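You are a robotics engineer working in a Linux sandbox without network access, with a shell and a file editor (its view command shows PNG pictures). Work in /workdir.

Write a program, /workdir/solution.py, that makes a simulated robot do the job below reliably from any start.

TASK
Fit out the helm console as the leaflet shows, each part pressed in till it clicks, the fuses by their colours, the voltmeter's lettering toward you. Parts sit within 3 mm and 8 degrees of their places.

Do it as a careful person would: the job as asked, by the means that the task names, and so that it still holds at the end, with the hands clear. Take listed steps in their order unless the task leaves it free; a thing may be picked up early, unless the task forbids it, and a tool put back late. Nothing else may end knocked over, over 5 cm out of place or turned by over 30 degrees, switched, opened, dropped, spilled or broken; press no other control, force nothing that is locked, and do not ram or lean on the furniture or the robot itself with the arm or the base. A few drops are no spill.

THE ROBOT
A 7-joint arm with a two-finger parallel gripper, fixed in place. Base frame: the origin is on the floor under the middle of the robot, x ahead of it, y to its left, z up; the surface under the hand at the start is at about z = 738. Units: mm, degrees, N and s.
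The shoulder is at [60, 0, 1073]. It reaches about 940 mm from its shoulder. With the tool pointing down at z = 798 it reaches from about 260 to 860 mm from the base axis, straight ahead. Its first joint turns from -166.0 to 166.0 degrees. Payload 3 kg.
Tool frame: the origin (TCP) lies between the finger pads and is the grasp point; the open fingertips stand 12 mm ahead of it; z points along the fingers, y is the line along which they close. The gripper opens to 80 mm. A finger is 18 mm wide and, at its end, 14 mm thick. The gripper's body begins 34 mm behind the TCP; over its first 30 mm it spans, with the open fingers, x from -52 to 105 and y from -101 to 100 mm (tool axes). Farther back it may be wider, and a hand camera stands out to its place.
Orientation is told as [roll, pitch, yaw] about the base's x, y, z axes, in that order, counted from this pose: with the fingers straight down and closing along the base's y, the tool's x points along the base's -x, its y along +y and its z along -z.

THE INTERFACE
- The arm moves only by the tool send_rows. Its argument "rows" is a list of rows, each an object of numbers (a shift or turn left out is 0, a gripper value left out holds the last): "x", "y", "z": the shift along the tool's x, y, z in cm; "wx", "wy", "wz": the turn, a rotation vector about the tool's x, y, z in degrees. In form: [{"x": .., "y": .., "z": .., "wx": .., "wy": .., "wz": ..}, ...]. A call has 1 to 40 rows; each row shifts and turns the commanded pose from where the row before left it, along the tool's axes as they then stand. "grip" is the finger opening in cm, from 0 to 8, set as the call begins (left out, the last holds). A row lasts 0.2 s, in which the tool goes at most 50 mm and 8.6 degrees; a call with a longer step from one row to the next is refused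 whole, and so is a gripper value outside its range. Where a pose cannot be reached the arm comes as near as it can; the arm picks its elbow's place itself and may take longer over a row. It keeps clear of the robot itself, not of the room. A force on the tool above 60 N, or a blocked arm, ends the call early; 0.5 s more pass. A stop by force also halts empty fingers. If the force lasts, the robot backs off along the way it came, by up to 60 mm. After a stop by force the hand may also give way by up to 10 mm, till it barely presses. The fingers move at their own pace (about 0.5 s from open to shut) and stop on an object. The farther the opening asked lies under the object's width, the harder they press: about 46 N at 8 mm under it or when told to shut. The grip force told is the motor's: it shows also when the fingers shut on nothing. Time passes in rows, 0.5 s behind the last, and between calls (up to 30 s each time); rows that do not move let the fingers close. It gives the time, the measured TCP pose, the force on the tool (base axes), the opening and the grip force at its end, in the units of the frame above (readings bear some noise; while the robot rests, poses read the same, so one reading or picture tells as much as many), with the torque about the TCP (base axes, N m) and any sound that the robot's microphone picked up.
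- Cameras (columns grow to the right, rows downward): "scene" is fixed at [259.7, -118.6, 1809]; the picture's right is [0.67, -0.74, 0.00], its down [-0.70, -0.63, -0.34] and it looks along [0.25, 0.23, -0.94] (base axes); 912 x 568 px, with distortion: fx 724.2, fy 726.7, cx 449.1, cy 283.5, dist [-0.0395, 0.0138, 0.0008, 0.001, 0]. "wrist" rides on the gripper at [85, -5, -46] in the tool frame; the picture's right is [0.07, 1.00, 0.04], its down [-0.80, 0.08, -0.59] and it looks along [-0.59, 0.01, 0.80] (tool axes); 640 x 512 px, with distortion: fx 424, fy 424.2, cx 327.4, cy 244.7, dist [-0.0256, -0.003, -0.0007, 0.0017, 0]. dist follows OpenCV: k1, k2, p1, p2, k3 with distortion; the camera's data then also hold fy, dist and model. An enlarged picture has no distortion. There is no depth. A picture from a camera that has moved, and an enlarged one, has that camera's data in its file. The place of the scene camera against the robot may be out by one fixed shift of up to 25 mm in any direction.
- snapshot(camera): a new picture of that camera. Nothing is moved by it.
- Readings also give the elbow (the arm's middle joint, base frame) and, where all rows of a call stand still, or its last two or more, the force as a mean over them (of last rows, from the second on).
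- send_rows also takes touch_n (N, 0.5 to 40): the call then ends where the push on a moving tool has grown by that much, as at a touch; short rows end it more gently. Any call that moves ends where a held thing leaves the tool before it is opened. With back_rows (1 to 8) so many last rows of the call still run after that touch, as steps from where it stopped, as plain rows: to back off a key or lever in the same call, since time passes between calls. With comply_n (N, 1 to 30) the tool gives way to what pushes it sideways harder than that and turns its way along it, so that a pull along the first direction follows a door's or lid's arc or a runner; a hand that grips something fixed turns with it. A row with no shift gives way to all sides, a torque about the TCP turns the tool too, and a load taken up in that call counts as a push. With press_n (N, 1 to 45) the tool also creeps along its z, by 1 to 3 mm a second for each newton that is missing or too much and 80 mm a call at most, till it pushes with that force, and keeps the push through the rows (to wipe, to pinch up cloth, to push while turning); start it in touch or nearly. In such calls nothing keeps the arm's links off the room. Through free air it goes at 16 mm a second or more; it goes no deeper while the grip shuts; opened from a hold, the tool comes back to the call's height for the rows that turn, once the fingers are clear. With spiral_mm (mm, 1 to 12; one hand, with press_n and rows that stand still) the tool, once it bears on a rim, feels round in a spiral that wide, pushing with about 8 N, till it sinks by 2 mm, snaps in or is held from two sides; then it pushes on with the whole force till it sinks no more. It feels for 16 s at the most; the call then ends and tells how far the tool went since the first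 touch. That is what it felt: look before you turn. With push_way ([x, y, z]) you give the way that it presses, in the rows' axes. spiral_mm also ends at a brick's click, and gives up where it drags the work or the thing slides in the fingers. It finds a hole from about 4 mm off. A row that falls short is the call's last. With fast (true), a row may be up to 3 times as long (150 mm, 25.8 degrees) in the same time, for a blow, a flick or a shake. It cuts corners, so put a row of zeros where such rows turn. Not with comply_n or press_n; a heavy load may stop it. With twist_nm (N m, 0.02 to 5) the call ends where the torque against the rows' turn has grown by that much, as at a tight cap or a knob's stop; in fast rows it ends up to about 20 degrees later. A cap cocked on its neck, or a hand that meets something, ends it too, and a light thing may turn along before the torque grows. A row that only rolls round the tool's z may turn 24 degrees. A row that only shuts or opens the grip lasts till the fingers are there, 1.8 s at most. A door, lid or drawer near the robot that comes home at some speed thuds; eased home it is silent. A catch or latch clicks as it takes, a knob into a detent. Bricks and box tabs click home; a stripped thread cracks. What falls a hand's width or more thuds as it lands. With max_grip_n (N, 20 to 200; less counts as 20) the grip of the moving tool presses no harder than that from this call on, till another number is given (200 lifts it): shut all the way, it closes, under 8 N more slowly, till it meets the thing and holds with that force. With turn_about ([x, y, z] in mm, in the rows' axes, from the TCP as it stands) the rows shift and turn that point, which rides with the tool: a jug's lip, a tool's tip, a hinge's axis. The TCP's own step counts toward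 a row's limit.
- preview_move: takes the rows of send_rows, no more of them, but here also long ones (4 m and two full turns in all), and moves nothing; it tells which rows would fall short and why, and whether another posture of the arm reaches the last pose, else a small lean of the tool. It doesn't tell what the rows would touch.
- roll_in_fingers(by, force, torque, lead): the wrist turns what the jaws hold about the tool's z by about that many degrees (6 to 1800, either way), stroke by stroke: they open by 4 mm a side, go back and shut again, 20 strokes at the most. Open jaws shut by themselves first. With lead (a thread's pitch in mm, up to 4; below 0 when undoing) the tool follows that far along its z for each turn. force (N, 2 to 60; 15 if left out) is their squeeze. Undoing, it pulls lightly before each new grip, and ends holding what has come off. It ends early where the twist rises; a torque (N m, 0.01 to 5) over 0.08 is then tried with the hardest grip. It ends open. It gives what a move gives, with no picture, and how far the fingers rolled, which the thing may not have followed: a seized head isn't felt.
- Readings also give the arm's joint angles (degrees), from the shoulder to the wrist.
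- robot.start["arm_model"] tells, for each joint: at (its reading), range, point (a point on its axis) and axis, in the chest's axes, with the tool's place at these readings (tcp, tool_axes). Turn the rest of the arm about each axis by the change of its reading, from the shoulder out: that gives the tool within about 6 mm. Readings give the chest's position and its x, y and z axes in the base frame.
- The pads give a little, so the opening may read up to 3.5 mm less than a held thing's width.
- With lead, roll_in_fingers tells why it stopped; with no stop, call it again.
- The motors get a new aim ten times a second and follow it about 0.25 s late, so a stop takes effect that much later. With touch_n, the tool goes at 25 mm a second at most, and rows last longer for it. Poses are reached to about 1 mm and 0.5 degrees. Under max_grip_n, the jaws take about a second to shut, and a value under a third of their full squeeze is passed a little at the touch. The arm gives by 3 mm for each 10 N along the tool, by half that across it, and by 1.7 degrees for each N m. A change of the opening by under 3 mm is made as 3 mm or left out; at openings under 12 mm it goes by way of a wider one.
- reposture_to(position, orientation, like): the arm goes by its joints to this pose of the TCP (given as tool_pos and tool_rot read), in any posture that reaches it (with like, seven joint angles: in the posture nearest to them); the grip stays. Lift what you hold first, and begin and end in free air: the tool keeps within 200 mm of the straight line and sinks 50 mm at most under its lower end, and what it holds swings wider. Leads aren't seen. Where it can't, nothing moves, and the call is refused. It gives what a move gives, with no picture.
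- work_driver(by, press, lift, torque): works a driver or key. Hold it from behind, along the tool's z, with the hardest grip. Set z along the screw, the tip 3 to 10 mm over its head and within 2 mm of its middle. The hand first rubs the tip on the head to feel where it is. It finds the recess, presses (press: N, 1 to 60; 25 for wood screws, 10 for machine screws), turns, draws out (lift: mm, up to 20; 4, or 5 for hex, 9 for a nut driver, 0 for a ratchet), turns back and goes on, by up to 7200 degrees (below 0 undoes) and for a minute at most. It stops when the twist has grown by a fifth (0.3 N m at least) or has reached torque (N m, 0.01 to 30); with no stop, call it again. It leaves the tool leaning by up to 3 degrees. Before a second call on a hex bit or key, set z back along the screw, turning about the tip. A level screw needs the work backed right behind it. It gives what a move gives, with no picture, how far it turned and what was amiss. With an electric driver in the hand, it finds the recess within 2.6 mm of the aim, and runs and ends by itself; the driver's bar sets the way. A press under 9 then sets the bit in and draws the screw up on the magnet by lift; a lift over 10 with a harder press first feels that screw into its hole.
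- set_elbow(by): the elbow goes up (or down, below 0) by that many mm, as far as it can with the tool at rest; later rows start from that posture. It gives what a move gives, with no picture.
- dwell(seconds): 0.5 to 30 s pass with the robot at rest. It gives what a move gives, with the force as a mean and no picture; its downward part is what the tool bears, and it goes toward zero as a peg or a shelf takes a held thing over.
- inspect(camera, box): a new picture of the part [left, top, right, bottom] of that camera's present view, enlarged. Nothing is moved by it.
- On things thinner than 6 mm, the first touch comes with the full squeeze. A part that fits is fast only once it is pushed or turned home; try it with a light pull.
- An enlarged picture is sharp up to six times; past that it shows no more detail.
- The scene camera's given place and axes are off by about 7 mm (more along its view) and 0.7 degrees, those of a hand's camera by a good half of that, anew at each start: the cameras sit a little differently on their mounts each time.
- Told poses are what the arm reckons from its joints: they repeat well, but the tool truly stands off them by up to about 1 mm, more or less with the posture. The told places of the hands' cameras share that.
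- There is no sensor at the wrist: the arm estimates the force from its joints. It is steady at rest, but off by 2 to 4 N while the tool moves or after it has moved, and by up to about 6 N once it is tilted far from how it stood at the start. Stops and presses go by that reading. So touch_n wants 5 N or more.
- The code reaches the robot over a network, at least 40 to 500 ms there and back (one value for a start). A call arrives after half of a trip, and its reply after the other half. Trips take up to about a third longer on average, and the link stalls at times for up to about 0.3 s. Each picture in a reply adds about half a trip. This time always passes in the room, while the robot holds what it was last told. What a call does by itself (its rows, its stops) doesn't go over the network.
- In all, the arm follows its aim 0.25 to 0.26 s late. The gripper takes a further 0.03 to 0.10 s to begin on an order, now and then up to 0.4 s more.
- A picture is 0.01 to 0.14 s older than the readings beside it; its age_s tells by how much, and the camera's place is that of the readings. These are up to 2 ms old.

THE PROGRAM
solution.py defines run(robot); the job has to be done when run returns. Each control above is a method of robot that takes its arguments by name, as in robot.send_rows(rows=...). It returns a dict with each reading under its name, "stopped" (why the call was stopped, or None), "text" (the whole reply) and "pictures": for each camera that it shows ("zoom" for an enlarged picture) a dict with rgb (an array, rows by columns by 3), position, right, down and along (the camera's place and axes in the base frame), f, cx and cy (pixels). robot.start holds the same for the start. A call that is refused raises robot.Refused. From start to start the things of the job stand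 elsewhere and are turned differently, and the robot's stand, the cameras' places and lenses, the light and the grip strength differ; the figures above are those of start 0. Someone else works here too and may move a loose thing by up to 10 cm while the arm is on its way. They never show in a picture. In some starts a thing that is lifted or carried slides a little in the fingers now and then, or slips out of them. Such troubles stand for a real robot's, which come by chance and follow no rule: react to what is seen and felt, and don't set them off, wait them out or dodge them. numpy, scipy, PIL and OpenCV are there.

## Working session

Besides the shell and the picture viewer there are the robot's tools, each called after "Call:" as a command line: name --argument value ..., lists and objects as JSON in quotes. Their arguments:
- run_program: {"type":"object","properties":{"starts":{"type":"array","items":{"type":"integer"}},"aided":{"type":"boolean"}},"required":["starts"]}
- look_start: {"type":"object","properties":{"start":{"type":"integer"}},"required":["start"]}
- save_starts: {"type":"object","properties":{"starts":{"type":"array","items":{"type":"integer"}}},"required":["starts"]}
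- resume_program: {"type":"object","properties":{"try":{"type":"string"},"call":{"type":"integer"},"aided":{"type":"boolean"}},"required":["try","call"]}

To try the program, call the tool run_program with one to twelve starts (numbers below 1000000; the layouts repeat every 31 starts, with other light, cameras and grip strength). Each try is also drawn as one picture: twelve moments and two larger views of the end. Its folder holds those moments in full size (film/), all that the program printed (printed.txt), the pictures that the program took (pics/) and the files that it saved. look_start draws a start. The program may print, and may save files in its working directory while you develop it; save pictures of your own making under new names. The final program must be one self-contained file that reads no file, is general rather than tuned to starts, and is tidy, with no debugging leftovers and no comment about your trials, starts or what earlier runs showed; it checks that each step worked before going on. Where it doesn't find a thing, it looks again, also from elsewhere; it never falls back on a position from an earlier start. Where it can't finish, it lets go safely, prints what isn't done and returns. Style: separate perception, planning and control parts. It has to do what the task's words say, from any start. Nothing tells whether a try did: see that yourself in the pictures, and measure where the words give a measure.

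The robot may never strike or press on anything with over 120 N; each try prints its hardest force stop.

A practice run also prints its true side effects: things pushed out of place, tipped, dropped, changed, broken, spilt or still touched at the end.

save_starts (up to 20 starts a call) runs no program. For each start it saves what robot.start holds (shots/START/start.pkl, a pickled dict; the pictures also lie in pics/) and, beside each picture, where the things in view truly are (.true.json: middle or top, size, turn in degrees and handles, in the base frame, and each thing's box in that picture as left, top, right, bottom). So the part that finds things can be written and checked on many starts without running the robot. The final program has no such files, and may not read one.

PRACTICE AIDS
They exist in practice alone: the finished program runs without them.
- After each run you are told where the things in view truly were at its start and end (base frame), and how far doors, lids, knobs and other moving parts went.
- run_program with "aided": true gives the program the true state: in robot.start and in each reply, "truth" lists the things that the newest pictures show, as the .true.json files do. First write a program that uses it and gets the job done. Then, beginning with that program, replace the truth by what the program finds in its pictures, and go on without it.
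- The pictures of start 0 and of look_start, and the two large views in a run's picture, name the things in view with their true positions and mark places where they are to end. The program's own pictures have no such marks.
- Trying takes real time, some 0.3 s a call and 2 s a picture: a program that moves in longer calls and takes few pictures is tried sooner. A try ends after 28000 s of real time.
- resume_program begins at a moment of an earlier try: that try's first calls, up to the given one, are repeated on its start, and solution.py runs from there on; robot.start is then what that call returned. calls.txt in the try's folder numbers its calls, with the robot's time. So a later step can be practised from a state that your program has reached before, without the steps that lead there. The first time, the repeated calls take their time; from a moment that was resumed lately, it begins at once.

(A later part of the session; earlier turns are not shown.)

```bash
cd /workdir && wc -l src/* dev/trace.py && cat src/a_geometry.py src/b_kit.py
```

```text
  181 src/a_geometry.py
  140 src/b_kit.py
  239 src/c_vision.py
  355 src/d_things.py
  267 src/e_planning.py
  209 src/f_grasps.py
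  121 src/g_arm.py
  231 src/h_job.py
   54 dev/trace.py
 1797 total
"""Fits out the helm console in the leaflet's order.

The file has five parts: geometry, the kit's shapes, perception, planning and control.
Lengths are in mm, angles in degrees; a pose is a 4 x 4 matrix in the base frame.
"""
import functools
import itertools
from dataclasses import dataclass, replace

import cv2
import numpy as np
from scipy import ndimage, stats
from scipy.spatial import ConvexHull
from scipy.spatial.transform import Rotation

# ======================================================================================
# Geometry
# ======================================================================================

X, Y, Z = np.eye(3)


def unit(v):
    v = np.asarray(v, float)
    return v / np.maximum(np.linalg.norm(v, axis=-1, keepdims=True), 1e-12)


def pose_of(rotation=np.eye(3), position=(0, 0, 0)):
    pose = np.eye(4)
    pose[:3, :3], pose[:3, 3] = rotation, position
    return pose


def shift(*offset):
    return pose_of(position=np.hstack(offset))


def turn(axis, degrees):
    return pose_of(Rotation.from_rotvec(unit(axis) * degrees, degrees=True).as_matrix())


def twist(six):
    """The pose of a shift (first three numbers) and a rotation vector (last three)."""
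    return pose_of(Rotation.from_rotvec(six[3:6], degrees=True).as_matrix(), six[:3])


def inverse(pose):
    return pose_of(pose[:3, :3].T, -pose[:3, :3].T @ pose[:3, 3])


def apply(pose, points):
    return np.asarray(points, float) @ pose[:3, :3].T + pose[:3, 3]


def nudged(pose, six):
    """The pose shifted, and turned about its own origin, along the base axes."""
    return pose_of(twist(six)[:3, :3] @ pose[:3, :3], pose[:3, 3] + six[:3])


def difference(start, end):
    """The six numbers with which nudged() takes start to end."""
    spin = Rotation.from_matrix(end[:3, :3] @ start[:3, :3].T).as_rotvec(degrees=True)
    return np.hstack([end[:3, 3] - start[:3, 3], spin])


def apart(a, b):
    """Distance and angle between two poses."""
    six = difference(a, b)
    return np.linalg.norm(six[:3]), np.linalg.norm(six[3:])


def heading(v):
    return np.degrees(np.arctan2(v[1], v[0]))


def angle_between(a, b):
    return np.degrees(np.arccos(np.clip(unit(a) @ unit(b), -1, 1)))


def rectangle(width, depth, z, at=(0, 0)):
    signs = np.array([(-1, -1), (1, -1), (1, 1), (-1, 1)])
    return np.c_[signs * (width / 2, depth / 2) + at, np.full(4, z)]


def circle(diameter, z, at=(0, 0), corners=32):
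    a = np.linspace(0, 2 * np.pi, corners, endpoint=False)
    return np.c_[np.c_[np.cos(a), np.sin(a)] * diameter / 2 + at, np.full(corners, z)]


def block(width, depth, low, high, at=(0, 0), radius=0.0):
    """Corner points of an upright box, its edges rounded by radius."""
    core = np.vstack([rectangle(width - 2 * radius, depth - 2 * radius, z, at)
                      for z in (low + radius, high - radius)])
    if not radius:
        return core
    octant = unit([v for v in itertools.product(range(5), repeat=3)
                   if sum(v) == min(4, 1 + round(radius * 1.3))])
    outward = np.sign(core - core.mean(0))
    return (core[:, None] + radius * outward[:, None] * octant).reshape(-1, 3)


def barrel(*rings, at=(0, 0)):
    """Corner points of an upright round body, from (diameter, z) pairs."""
    return np.vstack([circle(diameter, z, at) for diameter, z in rings])


def box_around(points, pose=np.eye(4), margin=0.0):
    """The box (pose, half sizes) around points that are given in a frame."""
    low, high = points.min(0), points.max(0)
    return pose @ shift((low + high) / 2), (high - low) / 2 + margin


class Shape:
    """A rigid thing made of convex solids, with flat outlines (holes, labels) on its faces."""

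    def __init__(self, solids, outlines=()):
        self.solids, self.outlines = list(solids), list(outlines)
        self.points = np.vstack(self.solids + self.outlines)
        self.planes, edges, normals, first = [], [], [], 0
        for solid in self.solids:
            hull = ConvexHull(solid)
            self.planes.append(np.unique(hull.equations.round(5), axis=0))
            for face, neighbours in enumerate(hull.neighbors):
                for corner, other in enumerate(neighbours):
                    pair = hull.equations[[face, other], :3]
                    if face < other and pair[0] @ pair[1] < 0.9999:
                        edges.append(first + np.delete(hull.simplices[face], corner))
                        normals.append(pair)
            first += len(solid)
        for ring in self.outlines:
            normal = unit(np.cross(ring[1] - ring[0], ring[2] - ring[1]))
            edges += [(first + k, first + (k + 1) % len(ring)) for k in range(len(ring))]
            normals += [(normal, normal)] * len(ring)
            first += len(ring)
        self.edges, self.normals = np.array(edges), np.array(normals)
        bend = np.sum(self.normals[:, 0] * self.normals[:, 1], axis=1)
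        self.sharp = (bend < 0.6) | (bend > 0.9999)
        self.low, self.high = self.points.min(0), self.points.max(0)
        self.middle = (self.low + self.high) / 2
        self.radius = np.linalg.norm(self.points - self.middle, axis=1).max()
        self.balls = np.array([(*s.mean(0), np.linalg.norm(s - s.mean(0), axis=1).max())
                               for s in self.solids])

    def scaled(self, factor):
        return Shape([s * factor for s in self.solids], [o * factor for o in self.outlines])

    def hides(self, points, eye):
        """Which points this shape hides from the eye (all in the shape's frame)."""
        hidden = np.zeros(len(points), bool)
        if not len(points):
            return hidden
        middle = points.mean(0)
        span, off_ray = np.linalg.norm(points - middle, axis=1).max(), self.balls[:, :3] - middle
        off_ray -= np.outer(np.maximum(off_ray @ unit(eye - middle), 0), unit(eye - middle))
        for near in np.flatnonzero(np.linalg.norm(off_ray, axis=1) < span + self.balls[:, 3]):
            planes = self.planes[near]
            outside = points @ planes[:, :3].T + planes[:, 3] + 0.04
            rate = (eye - points) @ planes[:, :3].T + 1e-12
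            crossing = -outside / rate
            enters = np.where(rate < 0, crossing, 0).max(1, initial=0)
            leaves = np.where(rate > 0, crossing, 1).min(1, initial=1)
            hidden |= enters < leaves
        return hidden

    def seen_edges(self, eye, count):
        """Evenly spread samples of the edges seen from the eye: (edge number, share along it)."""
        a, b = self.points[self.edges.T]
        facing = np.einsum('eki,ei->ek', self.normals, eye - a) > 0
        shown = np.flatnonzero((facing[:, 0] != facing[:, 1]) | (self.sharp & facing[:, 0]))
        length = np.linalg.norm(np.cross(b[shown] - a[shown], unit(eye - a[shown])), axis=1)
        ends = np.cumsum(length)
        spots = (np.arange(count) + 0.5) / count * ends[-1]
        which = np.searchsorted(ends, spots)
        edge, share = shown[which], (ends[which] - spots) / length[which]
        clear = ~self.hides(self.edge_points(edge, share)[0], eye)
        return edge[clear], share[clear]

    def edge_points(self, edge, share):
        """Places and directions of edge samples."""
        a, b = self.points[self.edges[edge].T]
        return a + share[:, None] * (b - a), unit(b - a)
from a_geometry import *  # BUILD-DROP


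# ======================================================================================
# The kit at its nominal size; its true scale is measured on the console
# ======================================================================================

PANEL = (276, 196, 40)      # the console's frame: middle of the panel, x right, y back, z up
FUSE_BLOCK, MAIN_SWITCH, METER_HOLE, OUTLET_HOLE = (-52, 62), (-14, -2), (-92, 3), (97, -57)
FUSE_SLOTS = [(-100 + 24 * k, 62) for k in range(5)]
RELAY_SOCKETS = [(56, 62), (108, 62)]
POSTS = {'red': (56, 3), 'black': (108, 3)}
ROCKER_HOLES = [(-105 + 46 * k, -57) for k in range(4)]
COLOUR_MARKS = [rectangle(16, 4.1, 12.1, (x, 50.1)) for x, _ in FUSE_SLOTS]
CUT_OUTS = ([rectangle(21.8, 37.8, 0, at) for at in ROCKER_HOLES]
            + [rectangle(46.8, 27.2, 0, METER_HOLE), circle(30, 0, OUTLET_HOLE)])
CONSOLE = Shape(
    [block(*PANEL[:2], -PANEL[2], 0), block(40, 36, 0, 13, MAIN_SWITCH),
     block(138, 38, 0, 2.2, FUSE_BLOCK), block(128, 28, 2.2, 12, FUSE_BLOCK)]
    + [block(32, 32, 0, 12, at) for at in RELAY_SOCKETS]
    + [barrel((26, 0), (26, 6), at=at) for at in POSTS.values()]
    + [barrel((6, 6), (6, 20), (4, 21), at=at) for at in POSTS.values()],
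    CUT_OUTS + COLOUR_MARKS)
FEET = Shape([block(16, 24, -40, -35, (x, y)) for x in (-146, 146) for y in (-69, 69)])
CARD_SLOTS = [(-60 + 30 * k, 0, 12.3) for k in range(5)]


def spigot(width, depth, length, lead):
    """A box below z = 0 whose lower end is chamfered."""
    return np.vstack([block(width, depth, lead - length, 0),
                      rectangle(width - 3, depth - 3, -length)])


@dataclass(eq=False)
class Kind:
    """A kind of part. Its frame lies on its seat when it is fitted, with z up.

    holds: (axis along which the fingers close, solid that they take or None for the whole).
    finger_floor: how low the fingers may reach on the part while it is being fitted.
    entry: how far it travels from its first touch on the seat till it is home.
    spins: its turns about z that look the same (0 for a round part).
    """
    name: str
    shape: Shape
    colours: tuple
    holds: tuple = ()
    finger_floor: float = 0
    entry: float = 0
    spins: int = 2

    def scaled(self, factor):
        return Kind(self.name, self.shape.scaled(factor), self.colours, self.holds,
                    self.finger_floor * factor, self.entry * factor, self.spins)

    def twins(self):
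        count = self.spins or 12
        return [turn(Z, 360 * k / count) for k in range(count)]

    @property
    def stands(self):
        """Whether its lower end is wide enough to stand on."""
        foot = self.shape.points[self.shape.points[:, 2] < self.shape.low[2] + 0.1]
        return np.ptp(foot[:, :2], axis=0).min() > 4

    def rests(self):
        """The poses in which the part can lie on a level surface at z = 0, upright first."""
        solids = self.shape.solids
        weight = np.average([(s.min(0) + s.max(0)) / 2 for s in solids], axis=0,
                            weights=[ConvexHull(s).volume for s in solids])
        points = np.vstack(solids) - weight
        planes = ConvexHull(points).equations
        downs = [-Z]
        for *down, offset in planes[np.argsort(-planes[:, 3])]:
            across = np.linalg.svd([down])[2][1:]
            feet = (points[points @ down + offset > -0.03] @ across.T).astype(np.float32)
            if cv2.pointPolygonTest(cv2.convexHull(feet), (0, 0), True) < 0.5:
                continue
            if not self.spins:
                down = np.array([np.hypot(*down[:2]), 0, down[2]])
            if all(angle_between(twin[:3, :3] @ down, known) > 20
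                   for twin in self.twins() for known in downs):
                downs.append(down)
        poses = [turn(np.cross(Z, d) if abs(d[2]) < 0.999 else Y, angle_between(d, -Z))
                 for d in downs]
        return [shift(-apply(p, self.shape.middle)[:2], -apply(p, self.shape.points)[:, 2].min())
                @ p for p in poses]


KINDS = [
    Kind('fuse', Shape([block(4.3, 18.5, 0, 10.6, radius=0.4),
                        block(5.3, 19.1, 10.6, 12.3, radius=0.4)]
                       + [block(0.85, 5.25, -6.5, 0, (0, y)) for y in (-4.65, 4.65)]),
         ('red', 'yellow', 'green', 'blue'), ((1, 0), (0, 0), (2, None)), -1.8, 6.5),
    Kind('cover', Shape([block(134.6, 34.6, 0, 27.8)], [rectangle(80, 10, 27.9)]),
         ('clear',), ((1, 0), (2, None)), 11, 9.8),
    Kind('relay', Shape([block(27.8, 27.8, 0, 24.8, radius=1.2)]
                        + [block(6.25, 0.85, -10.6, 0, (x, y)) for x in (-6, 6) for y in (-8, 8)]),
         ('black',), ((1, 0), (0, 0), (2, None)), 3, 10.6),
    Kind('switch grip', Shape([spigot(10, 16.4, 11.2, 2), barrel((32, 0), (32, 5)),
                               block(10, 31.7, 5, 21, radius=1.9)]),
         ('red',), ((0, 2), (1, 2), (2, None)), 6, 11.2),
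    Kind('voltmeter', Shape([spigot(45, 26, 19, 2.4), block(49.7, 30.8, 0, 10.3, radius=1.2)],
                            [rectangle(40, 17, 10.4, (0, 3.5))]),
         ('black',), ((1, 1), (0, 1), (2, None)), 1.2, 19, spins=1),
    Kind('boot', Shape([barrel((21, 0), (21, 13), (19.7, 16.6), (17.8, 18.5), (13, 20))]),
         ('red', 'black'), ((1, 0), (2, None)), 4, 15, spins=0),
    Kind('rocker', Shape([spigot(20, 36, 25, 2.3), block(24, 45.8, 0, 2.5, radius=0.8),
                          block(20, 40, 2.5, 14, radius=3), block(11, 4, 14, 14.5)]),
         ('red', 'black'), ((1, 2), (0, 2), (1, 0), (0, 0), (2, None)), 3.2, 25),
    Kind('outlet', Shape([barrel((25.4, -26), (28.2, -23.6), (28.2, 0)), barrel((37, 0), (37, 3)),
                          barrel((32, 3), (32, 14))], [circle(21, 14)]),
         ('black',), ((1, 2), (2, None)), 3.8, 26, spins=0),
    Kind('fuse card', Shape([block(160, 44, 0, 12)]), ('white',)),
]


@dataclass(eq=False)
class Seat:
    """Where a part of some kind and colour belongs, in the console's frame."""
    kind: Kind
    colour: str
    place: np.ndarray

    def __str__(self):
        return f'{self.colour} {self.kind.name}'


def leaflet_steps(kinds, scale, fuse_colours):
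    """The seats, step by step as the leaflet lists them."""
    steps = [[('fuse', colour, at, 12) for colour, at in zip(fuse_colours, FUSE_SLOTS)][::-1],
             [('cover', 'clear', FUSE_BLOCK, 2.2)],
             [('relay', 'black', at, 12) for at in RELAY_SOCKETS],
             [('switch grip', 'red', MAIN_SWITCH, 13), ('voltmeter', 'black', METER_HOLE, 0)],
             [('boot', colour, at, 6) for colour, at in POSTS.items()],
             [('rocker', colour, at, 0)
              for colour, at in zip(('black', 'black', 'black', 'red'), ROCKER_HOLES)],
             [('outlet', 'black', OUTLET_HOLE, 0)]]
    return [[Seat(kinds[name], colour, scale * np.array([*at, z])) for name, colour, at, z in step]
            for step in steps]
```

```bash
cd /workdir && cat src/c_vision.py
```

```text
from b_kit import *  # BUILD-DROP


# ======================================================================================
# Perception: pictures, and fitting shapes to their edges
# ======================================================================================

class View:
    """A picture without lens distortion, and the camera's pose corrected by its mount error."""

    def __init__(self, picture, mount=np.eye(4), blockers=()):
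        axes = np.column_stack([picture[name] for name in ('right', 'down', 'along')])
        self.told = pose_of(Rotation.from_matrix(axes).as_matrix(), picture['position'])
        self.pose = self.told @ mount
        self.blockers = list(blockers)          # (shape, pose) of what may hide other things
        self.focal = np.array([picture['f'], picture.get('fy', picture['f'])])
        self.centre = np.array([picture['cx'], picture['cy']])
        self.rgb = np.ascontiguousarray(picture['rgb'], np.uint8)
        self.size = np.array(self.rgb.shape[1::-1])
        if picture.get('dist') is not None:
            lens = np.diag([*self.focal, 1])
            lens[:2, 2] = self.centre
            maps = cv2.initUndistortRectifyMap(lens, np.asarray(picture['dist'], float), None,
                                               lens, self.rgb.shape[1::-1], cv2.CV_32F)
            self.rgb = cv2.remap(self.rgb, *maps, cv2.INTER_CUBIC, borderMode=cv2.BORDER_REPLICATE)
        self.smooth = cv2.GaussianBlur(self.rgb.astype(np.float32), (0, 0), 0.9)

    @property
    def eye(self):
        return self.pose[:3, 3]

    def project(self, points):
        local = apply(inverse(self.pose), points)
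        return local[..., :2] / np.maximum(local[..., 2:], 1) * self.focal + self.centre

    def on_level(self, pixels, z):
        """Where the rays of these pixels meet the level z."""
        flat = (np.asarray(pixels, float) - self.centre) / self.focal
        rays = flat @ self.pose[:3, :2].T + self.pose[:3, 2]
        return self.eye + rays * (z - self.eye[2]) / np.minimum(rays[..., 2:], -1e-3)

    def pixels_per_mm(self, point):
        return self.focal[0] / max((point - self.eye) @ self.pose[:3, 2], 60)

    def shows(self, points):
        """Which points lie in the picture and behind none of its blockers."""
        pixels = self.project(points)
        shown = np.all((pixels > 3) & (pixels < self.size - 4), axis=-1)
        for shape, pose in self.blockers:
            back = inverse(pose)
            shown[shown] = ~shape.hides(apply(back, points[shown]), apply(back, self.eye))
        return shown

    def sample(self, pixels):
        """Colours at a grid (rows x columns x 2) of pixel places."""
        return cv2.remap(self.smooth, pixels.astype(np.float32), None, cv2.INTER_LINEAR,
                         borderMode=cv2.BORDER_REPLICATE)

    def slopes(self, pixels, normals, reach):
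        """Colour slope along each normal, at whole pixels from -reach - 1 to reach + 1."""
        grid = pixels[:, None] + normals[:, None] * np.arange(-reach - 2, reach + 3)[:, None]
        along = normals[:, None, ::-1] * (1, -1)
        profile = sum(self.sample(grid + k * along) for k in (-2, 0, 2)) / 3
        return np.linalg.norm(profile[:, 2:] - profile[:, :-2], axis=2) / 2


class EdgeMatch:
    """A shape's visible edge samples, each paired with the likeliest picture edge near it.

    offsets: how far off the picture's edge lies (mm); weights: how clear it is (0 to 1);
    ways: the shift of the sample in space that follows a unit offset.
    """

    def __init__(self, view, shape, pose, reach, count, scale=1.0):
        samples = shape.seen_edges(apply(inverse(pose), view.eye) / scale, count)
        points, directions = shape.edge_points(*samples)
        points, directions = apply(pose, points * scale), directions @ pose[:3, :3].T
        shown = view.shows(points)
        self.points, directions = points[shown], directions[shown]
        self.share_shown = shown.mean() if len(shown) else 0.0
        self.offsets, self.weights, self.ways = np.zeros(0), np.zeros(0), np.zeros((0, 3))
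        self.pixel = 1.0
        if not shown.any():
            return
        self.pixel = 1 / view.pixels_per_mm(self.points.mean(0))
        pixels = view.project(self.points)
        normals = unit(view.project(self.points + 0.1 * directions) - pixels)[:, ::-1] * (-1, 1)
        self.ways = self.pixel * 10 * np.column_stack(
            [np.sum((view.project(self.points + 0.1 * axis) - pixels) * normals, axis=1)
             for axis in (X, Y, Z)])
        span = max(2, int(round(reach / self.pixel)))
        slope = view.slopes(pixels, normals, span)
        before, at, after = slope[:, :-2], slope[:, 1:-1], slope[:, 2:]
        steps = np.arange(-span, span + 1)
        clearness = np.where((at >= before) & (at > after) & (at > 1.5), at / (at + 5), 0)
        best = np.arange(len(at)), (clearness * np.exp(-0.7 * (steps / span) ** 2)).argmax(1)
        curve = np.minimum(before[best] - 2 * at[best] + after[best], -1e-6)
        self.weights = clearness[best]
        fine = np.clip(0.5 * (before[best] - after[best]) / curve, -0.5, 0.5)
        self.offsets = (steps[best[1]] + fine) * self.pixel

    def effects(self, pivot, axes):
        """Change of the offsets per mm of shift and degree of turn about the given axes."""
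        levers = np.radians(np.cross(self.points - pivot, self.ways))
        return np.hstack([self.ways @ axes, levers @ axes])

    def agreement(self, tolerance):
        """The share of the samples that lie on a clear edge."""
        if not len(self.offsets):
            return 0.0
        near = np.exp(-0.5 * (self.offsets / max(tolerance, self.pixel)) ** 2)
        return float(np.mean(near * np.clip((self.weights - 0.25) / 0.25, 0, 1)))


def robust_step(effects, matches, reach, drift, spread):
    """The change of the unknowns that best explains the offsets, outliers aside."""
    offsets = np.hstack([m.offsets for m in matches])
    weights = np.hstack([m.weights for m in matches])
    noise = max(0.2 * reach, 0.4 * np.mean([m.pixel for m in matches]))
    step = np.zeros(len(drift))
    for width in (4, 3, 2, 1.5, 1, 1):
        trust = weights / (1 + ((offsets - effects @ step) / (width * noise)) ** 2) ** 2
        weighted = effects.T * trust / (3 * noise) ** 2
        step = np.linalg.solve(weighted @ effects + np.diag(spread ** -2.0),
                               weighted @ offsets - drift / spread ** 2)
    return step


def fit_pose(view, shape, pose, spread, reaches, axes=np.eye(3), count=240, pivot=None):
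    """Refines a pose on a picture's edges; gives it with its agreement (0 to 1).

    spread: how far the pose may be off along and about the axes; reaches: how far to look for
    edges in each round.
    """
    spread, drift = np.maximum(spread, 1e-3), np.zeros(6)
    pivot = apply(inverse(pose), pivot) if pivot is not None else shape.middle
    for reach in reaches:
        match, middle = EdgeMatch(view, shape, pose, reach, count), apply(pose, pivot)
        if len(match.offsets) < 8:
            return pose, 0.0
        step = robust_step(match.effects(middle, axes), [match], reach, drift, spread)
        drift += step
        pose = shift(middle) @ twist(np.hstack([axes @ step[:3], axes @ step[3:]])) \
            @ shift(-middle) @ pose
    return pose, EdgeMatch(view, shape, pose, 0.6, count).agreement(0.25)


class Plan:
    """A picture redrawn as seen from above, on a level rectangle about a frame's origin."""

    def __init__(self, view, frame, low, high, step):
        self.view, self.frame, self.low, self.step = view, frame, np.array(low, float), step
        xs, ys = (np.arange(a, b, step) for a, b in zip(low, high))
        self.places = np.dstack(np.meshgrid(xs, ys))
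        pixels = view.project(self.to_space(self.places))
        self.rgb = view.sample(pixels)
        self.seen = np.all((pixels > 2) & (pixels < view.size - 3), axis=-1)
        for shape, pose in view.blockers:
            self.seen &= ~self.outline(shape, pose)

    def to_space(self, places):
        return places @ self.frame[:3, :2].T + self.frame[:3, 3]

    def to_cells(self, points):
        """Where points in space appear in the plan, as (column, row)."""
        eye = self.view.eye
        drop = np.maximum(eye[2] - points[..., 2:], 5)
        level = eye + (points - eye) * (eye[2] - self.frame[2, 3]) / drop
        return (apply(inverse(self.frame), level)[..., :2] - self.low) / self.step

    def outline(self, shape, pose):
        """The cells that a shape covers."""
        mask = np.zeros(self.rgb.shape[:2], np.uint8)
        cells = np.clip(self.to_cells(apply(pose, shape.points)) * 4, -3e4, 3e4)
        ends = np.cumsum([len(solid) for solid in shape.solids])
        for corners in np.split(cells.round().astype(np.int32), ends)[:-1]:
            cv2.fillConvexPoly(mask, cv2.convexHull(corners), 1, shift=2)
        return mask > 0


# ======================================================================================
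# Perception: the console
# ======================================================================================

ROUGH_TABLE_Z = 738         # as the task gives it; the true height is measured


def console_pattern(scale, step):
    """The panel from above: light, with dark holes and blocks."""
    half = np.array(PANEL[:2]) / 2 - 2
    pattern = np.ones((2 * half[::-1]).astype(int), np.float32)
    for shade, rings in ((0.25, CONSOLE.solids[1:]), (0.0, CUT_OUTS)):
        for ring in rings:
            cv2.fillConvexPoly(pattern, cv2.convexHull((ring[:, :2] + half).astype(np.int32)), shade)
    return cv2.resize(pattern, None, fx=scale / step, fy=scale / step, interpolation=cv2.INTER_AREA)


def find_console(view, table_z):
    """Seeks the console in a picture; gives its pose and scale, or None."""
    step, half = 5.0, 450
    middle = view.on_level(view.centre, table_z + PANEL[2])
    plan = Plan(view, shift(middle), (-half, -half), (half + 1, half + 1), step / 2)
    grey = plan.rgb.mean(2)
    grey = cv2.GaussianBlur(np.where(plan.seen, grey, np.median(grey)), (0, 0), 1.2)[::2, ::2]
    grey = grey + 2.0 * (np.indices(grey.shape).sum(0) % 2).astype(np.float32)
    patterns = {scale: console_pattern(scale, step) for scale in (0.88, 0.94, 1.0, 1.06, 1.12)}
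    found = []
    for yaw in range(0, 360, 4):
        spin = cv2.getRotationMatrix2D((half / step, half / step), yaw, 1)
        turned = cv2.warpAffine(grey, spin, grey.shape, borderMode=cv2.BORDER_REFLECT)
        for scale, pattern in patterns.items():
            _, score, _, corner = cv2.minMaxLoc(
                cv2.matchTemplate(turned, pattern, cv2.TM_CCOEFF_NORMED))
            place = (corner + (np.array(pattern.shape[::-1]) - 1) / 2) * step - half
            found.append((score, shift(middle) @ turn(Z, yaw) @ shift(place, 0), scale))
    score, pose, scale = max(found, key=lambda f: f[0])
    if score < 0.45:
        return None
    pose, scale, _, agreement = calibrate([view], pose, scale, np.eye(4), (8, 6, 4, 3, 2))
    return (pose, scale) if agreement > 0.45 else None


def calibrate(views, pose, scale, mount, reaches):
    """Fits the console's pose and scale and the camera's mount error to several pictures."""
    spread = np.array([30, 30, 8, 0.05, 0.05, 10, 3, 3, 3, 0.4, 0.4, 0.4, 0.1])
    drift = np.hstack([np.zeros(6), difference(np.eye(4), mount), 0])
    for reach in reaches:
        matches, effects = [], []
        for view in views:
            view.pose = view.told @ twist(drift[6:12])
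            match = EdgeMatch(view, CONSOLE, pose, reach, 900, scale)
            growth = np.sum(match.ways * (match.points - pose[:3, 3]), axis=1) / scale
            effects.append(np.c_[match.effects(pose[:3, 3], np.eye(3)),
                                 -match.effects(view.eye, view.pose[:3, :3]), growth])
            matches.append(match)
        step = robust_step(np.vstack(effects), matches, reach, drift, spread)
        drift += step
        pose, scale = nudged(pose, step[:6]), scale + step[12]
    return pose, scale, twist(drift[6:12]), min(m.agreement(0.4) for m in matches)
```

```bash
cd /workdir && cat src/d_things.py
```

```text
from c_vision import *  # BUILD-DROP


# ======================================================================================
# Perception: the table and what lies on it
# ======================================================================================

def tint_and_light(rgb):
    logs = np.log(rgb + 8.0)
    return logs - logs.mean(-1, keepdims=True), logs.mean(-1)


def grown(mask, *radii):
    """A mask grown (or shrunk, below 0) by each radius in turn."""
    mask = mask.astype(np.uint8)
    for radius in radii:
        size = 2 * int(round(abs(radius))) + 1
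        kernel = cv2.getStructuringElement(cv2.MORPH_ELLIPSE, (size, size))
        mask = (cv2.dilate if radius > 0 else cv2.erode)(mask, kernel)
    return mask > 0


class Palette:
    """Tells colours apart, given how the grey panel and the table look in this light."""

    HUES = {'red': (2, -0.6, -1.4), 'yellow': (1.2, 0.8, -2), 'green': (-1.4, 1.9, -0.5),
            'blue': (-1, 0, 1)}

    def __init__(self, view, console, shape):
        plan = Plan(view, console, (-230, -170), (230, 170), 2)
        tint, light = tint_and_light(plan.rgb)
        covered = plan.outline(shape, console)
        panel = plan.seen & covered & (light > np.median(light[plan.seen & covered]))
        self.grey = np.median(tint[panel], axis=0)
        self.table = np.median(tint[plan.seen & ~covered], axis=0) - self.grey

    def _split(self, rgb):
        """Tint, its part along the table's tint, the size of its other part, and light."""
        tint, light = tint_and_light(rgb)
        tint = tint - self.grey
        along = tint @ unit(self.table)
        return tint, along, np.linalg.norm(tint - along[..., None] * unit(self.table), axis=-1), light

    def bare(self, plan):
        """The cells of a plan that show the table, in light or in shade."""
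        tint, along, across, light = self._split(cv2.GaussianBlur(plan.rgb, (0, 0), 0.5 / plan.step))
        usual = np.linalg.norm(self.table)
        bare = plan.seen & (along > 0.55 * usual) & (along < usual + 0.22) & (across < 0.13)
        looks = np.dstack([tint, light])
        window = (int(70 / plan.step),) * 2
        for _ in range(2):
            sure = grown(bare, -2 / plan.step)
            if not sure.any():
                return sure
            around = ((cv2.blur(looks * sure[..., None], window) + 0.02 * np.median(looks[sure], 0))
                      / (cv2.blur(1.0 * sure, window) + 0.02)[..., None])
            allowed = 0.025 + 0.25 * np.linalg.norm(around[..., :3], axis=2)
            bare = (plan.seen & (np.linalg.norm(tint - around[..., :3], axis=2) < allowed)
                    & (light > around[..., 3] - 0.65) & (light < around[..., 3] + 0.4))
        return bare

    def strength(self, rgb):
        """How far pixels are from every blend of grey and the table's tint."""
        _, along, across, _ = self._split(rgb)
        beyond = np.maximum(-along, along - np.linalg.norm(self.table))
        return np.hypot(across, np.maximum(beyond, 0)) * (rgb.max(-1) > 55)

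    def is_coloured(self, rgb, share):
        return len(rgb) > 0 and np.mean(self.strength(rgb) > 0.2) > share

    def colour(self, rgb):
        """The name of the strongest colour among some pixels."""
        strength = self.strength(rgb)
        hue = np.median(self._split(rgb[strength >= np.quantile(strength, 0.75)])[0], axis=0)
        return max(self.HUES, key=lambda name: unit(self.HUES[name]) @ hue)


class Room:
    """The table's edges, the walls behind them and the leaflet, measured about the console."""

    LEAFLET_LEAN, LEAFLET_SHAPE, WALL_GAP = 28.5, 0.71, 15

    def __init__(self, views, table, palette):
        plans = [Plan(view, table, (-800, -420), (700, 560), 2) for view in views]
        bare = grown(np.any([palette.bare(plan) for plan in plans], axis=0), -4, 4)
        xs, ys = plans[0].places[0, :, 0], plans[0].places[:, 0, 1]
        self.table = table
        self.low = -np.array([self._edge(-xs[::-1], bare.mean(0)[::-1], 580),
                              self._edge(-ys[::-1], bare.mean(1)[::-1])])
        self.high = np.array([self._edge(xs, bare.mean(0)),
                              self._edge(ys, bare[:, np.abs(xs) > 280].mean(1))])
        walls = [block(400, 3000, -500, 1200, (self.high[0] + self.WALL_GAP + 200, 0)),
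                 block(3000, 400, -500, 1200, (0, self.high[1] + 200)),
                 block(400, 3000, -500, 200, (self.low[0] - 200, 0))]
        self.boxes = [box_around(wall, table) for wall in walls]
        self.blockers = []
        self._add_leaflet(plans[0], bare)

    @staticmethod
    def _edge(places, share, beyond=180):
        """The place where the share of bare table drops most."""
        drop = -ndimage.gaussian_filter1d(share, 2, order=1)
        return places[np.where(places > beyond, drop, -1).argmax()]

    def _add_leaflet(self, plan, bare):
        xs, ys = plan.places[0, :, 0], plan.places[:, 0, 1]
        solid = grown(~bare & (plan.places[..., 1] > PANEL[1] / 2 + 35), 6, -26, 20)
        columns = np.flatnonzero(np.abs(xs) < 130)
        slope, start = stats.theilslopes(ys[solid[:, columns].argmax(0)], xs[columns], method='joint')[:2]
        if start > self.high[1] - 40:
            return
        rows = np.clip((start + slope * xs + 8 - ys[0]) / plan.step, 0, len(ys) - 1).astype(int)
        beside = xs[bare[rows, np.arange(len(xs))]]
        left, right = beside[beside < -130].max(initial=-300), beside[beside > 130].min(initial=300)
        middle, width = (left + right) / 2, right - left
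        foot = (self.table @ shift(middle, start + slope * middle, 0)
                @ turn(Z, heading((1, slope))) @ turn(X, -self.LEAFLET_LEAN))
        board = block(width + 6, 300, -5, width * self.LEAFLET_SHAPE, (0, 147))
        self.boxes.append(box_around(board, foot))
        heel = apply(turn(X, self.LEAFLET_LEAN), rectangle(width + 6, 1, 0, (0, width / 2)))
        sheet = block(width + 6, 8, -3, width * self.LEAFLET_SHAPE)
        self.blockers.append((Shape([np.vstack([sheet, heel])]), foot))

    def holds(self, points, margin):
        """Which points are over the table, at least margin from its edges."""
        places = apply(inverse(self.table), points)[..., :2]
        return np.all((places > self.low + margin) & (places < self.high - margin), axis=-1)


def blobs(plan, palette):
    """Masks of the things that stand out from the table; mere shade has no sharp edge."""
    cell = 1 / plan.step
    other = grown(plan.seen & ~palette.bare(plan), 1.5 * cell, -1.5 * cell)
    labels, count = ndimage.label(grown(ndimage.binary_fill_holes(other), -cell, cell))
    logs = np.log(plan.rgb + 8)
    jump = cv2.morphologyEx(logs, cv2.MORPH_GRADIENT, np.ones((2 * round(cell) + 1,) * 2)).max(2)
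    sharp = (jump > 0.17) & grown(plan.seen, -3 * cell)
    areas = np.bincount(labels.ravel(), minlength=count + 1) * plan.step ** 2
    edges = np.bincount(labels[sharp], minlength=count + 1) * plan.step ** 2
    return [labels == k for k in range(1, count + 1) if areas[k] > 60 and edges[k] > 25]


@dataclass(eq=False)
class Thing:
    """Something on the table or on the console; kind is None if it is not of the kit."""
    kind: Kind
    shape: Shape
    pose: np.ndarray
    colour: str = None
    score: float = 0.0      # how well its shape fitted, up to 2
    holder: 'Thing' = None
    sight: float = 0.0      # how good the picture was in which it was examined

    @property
    def middle(self):
        return apply(self.pose, self.shape.middle)


def overlap(a, b):
    return np.count_nonzero(a & b) / max(np.count_nonzero(a | b), 1)


def centroid(mask):
    moments = cv2.moments(mask.view(np.uint8))
    return np.array([moments['m10'], moments['m01']]) / max(moments['m00'], 1)


def likely_poses(plan, mask, kind):
    """The resting poses in which a kind of part would best cover a blob: (overlap, pose)."""
    middle, area = centroid(mask), np.count_nonzero(mask)
    found = []
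    for rest in kind.rests:
        is_round = not kind.spins and abs(rest[2, 2]) > 0.99
        place, tried = plan.low + middle * plan.step, []
        for yaw in range(0, 1 if is_round else 360, 5 if kind.shape.radius > 50 else 12):
            for _ in range(3 if not tried else 2):
                pose = plan.frame @ shift(place, 0) @ turn(Z, yaw) @ rest
                covered = plan.outline(kind.shape, pose) & plan.seen
                place = place + (middle - centroid(covered)) * plan.step * covered.any()
            tried.append((overlap(covered, mask), pose))
            if not 0.45 < np.count_nonzero(covered) / area < 3:
                break
        found += [now for before, now, after
                  in zip(tried[-1:] + tried, tried, tried[1:] + tried[:1])
                  if now[0] >= max(before[0], after[0]) - 0.01]
    return sorted(found, key=lambda f: -f[0])


ON_TABLE = np.array([6, 6, 0.05, 0.05, 0.05, 15])


def fit_on_table(view, shape, pose):
    """Refines the place and the turn of a thing that rests on the table."""
    return fit_pose(view, shape, pose, ON_TABLE, (7, 5) * int(shape.radius > 50) + (3, 2, 1.2, 0.7),
                    count=180)


def fit_in_hand(view, shape, pose, tool):
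    """Refines the pose of a held part, which can only slide and turn between the pads."""
    return fit_pose(view, shape, pose, (0.7, 0.4, 0.7, 0.5, 1.5, 0.5), (2, 1.2, 0.7, 0.5),
                    tool[:3, :3], 500, tool[:3, 3])


def identify(plan, mask, palette, kinds):
    """The part of the kit that best explains a blob, or None."""
    coloured, hue = palette.is_coloured(plan.rgb[mask], 0.12), palette.colour(plan.rgb[mask])
    guesses = []
    for kind in kinds:
        plain = next((c for c in kind.colours if c not in palette.HUES), None)
        colour = hue if hue in kind.colours and (coloured or not plain) else plain
        doubt = 0.25 * (coloured != (colour == hue)) - 0.1 * (colour == 'clear')
        if colour:
            guesses += [(cover - doubt, doubt, kind, colour, pose)
                        for cover, pose in likely_poses(plan, mask, kind)[:24]]
    best, least = None, max([0.75] + [guess[0] for guess in guesses]) - 0.25
    for promise, doubt, kind, colour, pose in sorted(guesses, key=lambda guess: -guess[0]):
        if promise > least + (0.15 if best and best.score > 1.6 else 0):
            pose, agreement = fit_on_table(plan.view, kind.shape, pose)
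            outline = plan.outline(kind.shape, pose)
            hidden = 1 - overlap(outline, outline & plan.seen)
            doubt += 0.6 * hidden + (0.3 if colour == 'clear' else 0.1) * (pose[2, 2] < -0.9)
            score = agreement + overlap(outline & plan.seen, mask) - doubt
            if score > (best.score if best else 1.25):
                best = Thing(kind, kind.shape, pose, colour, score)
    return best


def fuses_in_card(view, card, palette, kind, scale):
    """The fuses that stand in the slots of their card."""
    for slot in CARD_SLOTS:
        pose = (shift(card.middle) @ turn(Z, heading(card.pose[:3, 0]))
                @ shift(np.array(slot) * scale - card.shape.middle))
        plan = Plan(view, pose, (-25, -25), (25, 25), 0.5)
        rgb = plan.rgb[plan.outline(Shape(kind.shape.solids[:2]), pose) & plan.seen]
        if palette.is_coloured(rgb, 0.25):
            yield Thing(kind, kind.shape, pose, palette.colour(rgb), 1.5, card)


class Bench:
    """What is known of the console, the room and the things on the table."""

    def __init__(self, console, scale, views):
        self.console, self.scale, self.shape = console, scale, CONSOLE.scaled(scale)
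        self.feet = FEET.scaled(scale)
        self.kinds = {kind.name: kind.scaled(scale) for kind in KINDS}
        self.table = console @ shift(0, 0, -PANEL[2] * scale)
        self.palette = Palette(views[0], console, self.shape)
        self.room = Room(views, self.table, self.palette)
        self.loose, self.fitted = [], []
        marks = apply(console, scale * np.mean(COLOUR_MARKS, axis=1))
        seen = np.array([view.shows(marks) for view in views])
        rgb = np.vstack([view.sample(view.project(marks)[None]) for view in views])
        colours = [self.palette.colour(rgb[seen[:, k], k]) for k in range(len(marks))]
        self.steps = leaflet_steps(self.kinds, scale, colours)

    @property
    def table_z(self):
        return self.table[2, 3]

    def fixtures(self):
        """Shape and pose of all that stands fixed on the table."""
        return ([(self.shape, self.console), (self.feet, self.console)] + self.room.blockers
                + [(thing.shape, thing.pose) for thing in self.fitted])

    def table_plan(self, view, middle, radius, step):
        """A plan of the open table about a point."""
        view.blockers += self.fixtures()
        plan = Plan(view, shift(middle[:2], self.table_z), (-radius,) * 2, (radius,) * 2, step)
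        plan.seen = grown(plan.seen & self.room.holds(plan.to_space(plan.places), 3), -1.5 / step)
        return plan

    def update(self, view, enlarge):
        """Forgets the things that a picture shows to be gone, and adds those that are new.

        enlarge(point, radius) gives an enlarged picture from the same place.
        """
        reach = 1.15 * (view.eye[2] - self.table_z)
        ahead = (view.on_level(view.centre, self.table_z) - view.eye) * (1, 1, 0)
        middle = view.eye + unit(ahead) * min(np.linalg.norm(ahead), reach / 2)
        plan = self.table_plan(view, middle, min(260, reach), 1)
        plan.seen &= np.linalg.norm((plan.to_space(plan.places) - view.eye)[..., :2], axis=2) < reach
        plan.seen[[0, -1]] = plan.seen[:, [0, -1]] = False
        masks = blobs(plan, self.palette)
        taken = np.any(masks + [~plan.seen], axis=0)
        known = np.zeros_like(taken)
        for thing in list(self.loose):
            outline = plan.outline(thing.shape, thing.pose)
            if not outline.any():
                continue
            inside = not (outline[[0, -1]].any() or outline[:, [0, -1]].any())
            doubtful = inside and taken[outline].mean() < (0.7 if thing.kind else 0.1)
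            if doubtful and not (thing.kind and self.confirm(thing, enlarge)):
                self.loose.remove(thing)
            elif thing.score > 1.5 or thing.sight > 0.87 * self._sight(plan, outline):
                known |= outline
        for mask in masks:
            if np.count_nonzero(grown(mask & ~grown(known, 4), -2, 2)) > max(50, 0.2 * mask.sum()):
                self._examine(plan, mask, enlarge)

    def confirm(self, thing, enlarge):
        """Looks closely at a known thing; tells whether it is there, and corrects its pose."""
        view = enlarge(thing.middle, thing.shape.radius + 6)
        view.blockers += self.fixtures() + [(t.shape, t.pose) for t in [thing.holder] if t]
        pose, agreement = fit_on_table(view, thing.shape, thing.pose)
        if agreement > 0.5:
            thing.pose = pose
        return agreement > 0.5

    @staticmethod
    def _sight(plan, mask):
        """How well a blob is seen: the nearer, the steeper and the less hidden, the better."""
        point = plan.to_space(plan.places[mask].mean(0))
        rim = grown(np.pad(mask, 5), 5) & ~np.pad(mask, 5)
        openness = max(0, np.pad(plan.seen, 5)[rim].mean() - 0.5) * 2
        return plan.view.pixels_per_mm(point) * unit(plan.view.eye - point)[2] ** 2 * openness

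    def _examine(self, plan, mask, enlarge):
        places, sight = plan.places[mask].astype(np.float32), self._sight(plan, mask)
        middle, radius = cv2.minEnclosingCircle(places)
        middle, found = plan.to_space(np.array(middle)), []
        if sight and radius < 110:
            found = self.recognise(enlarge(middle, radius + 14), middle, radius + 14)
        if not found:
            at, size, yaw = cv2.minAreaRect(places)
            found = [Thing(None, Shape([block(*np.add(size, 1), 0, min(max(size), 45))]),
                           plan.frame @ shift(at, 0) @ turn(Z, yaw))]
        for thing in found:
            thing.sight = sight
            self.add(thing)

    def recognise(self, view, middle, radius):
        """The things of the kit that an enlarged picture shows at a point."""
        plan = self.table_plan(view, middle, radius, max(0.5, radius / 90))
        inner = np.linalg.norm(plan.places, axis=2) < radius - 14
        mask = max(blobs(plan, self.palette), key=lambda m: np.sum(m & inner), default=None)
        thing = mask is not None and identify(plan, mask, self.palette, self.kinds.values())
        if not thing:
            return []
        if thing.kind.name == 'fuse card' and abs(thing.pose[2, 2]) > 0.9:
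            return [thing, *fuses_in_card(view, thing, self.palette, self.kinds['fuse'], self.scale)]
        return [thing]

    def add(self, thing):
        """Enters a thing in place of what was thought to be there."""
        def clashes(a, b):
            place = apply(inverse(a.pose), (*b.middle[:2], a.middle[2]))
            return np.all((place > a.shape.low - 2) & (place < a.shape.high + 2))

        rivals = [other for other in self.loose if other is not thing.holder
                  and (clashes(thing, other) or clashes(other, thing))]
        if thing.kind or not any(other.kind for other in rivals):
            self.loose = [other for other in self.loose if other not in rivals] + [thing]

    def parts_for(self, seat):
        return [t for t in self.loose if t.kind is seat.kind and t.colour == seat.colour]
```

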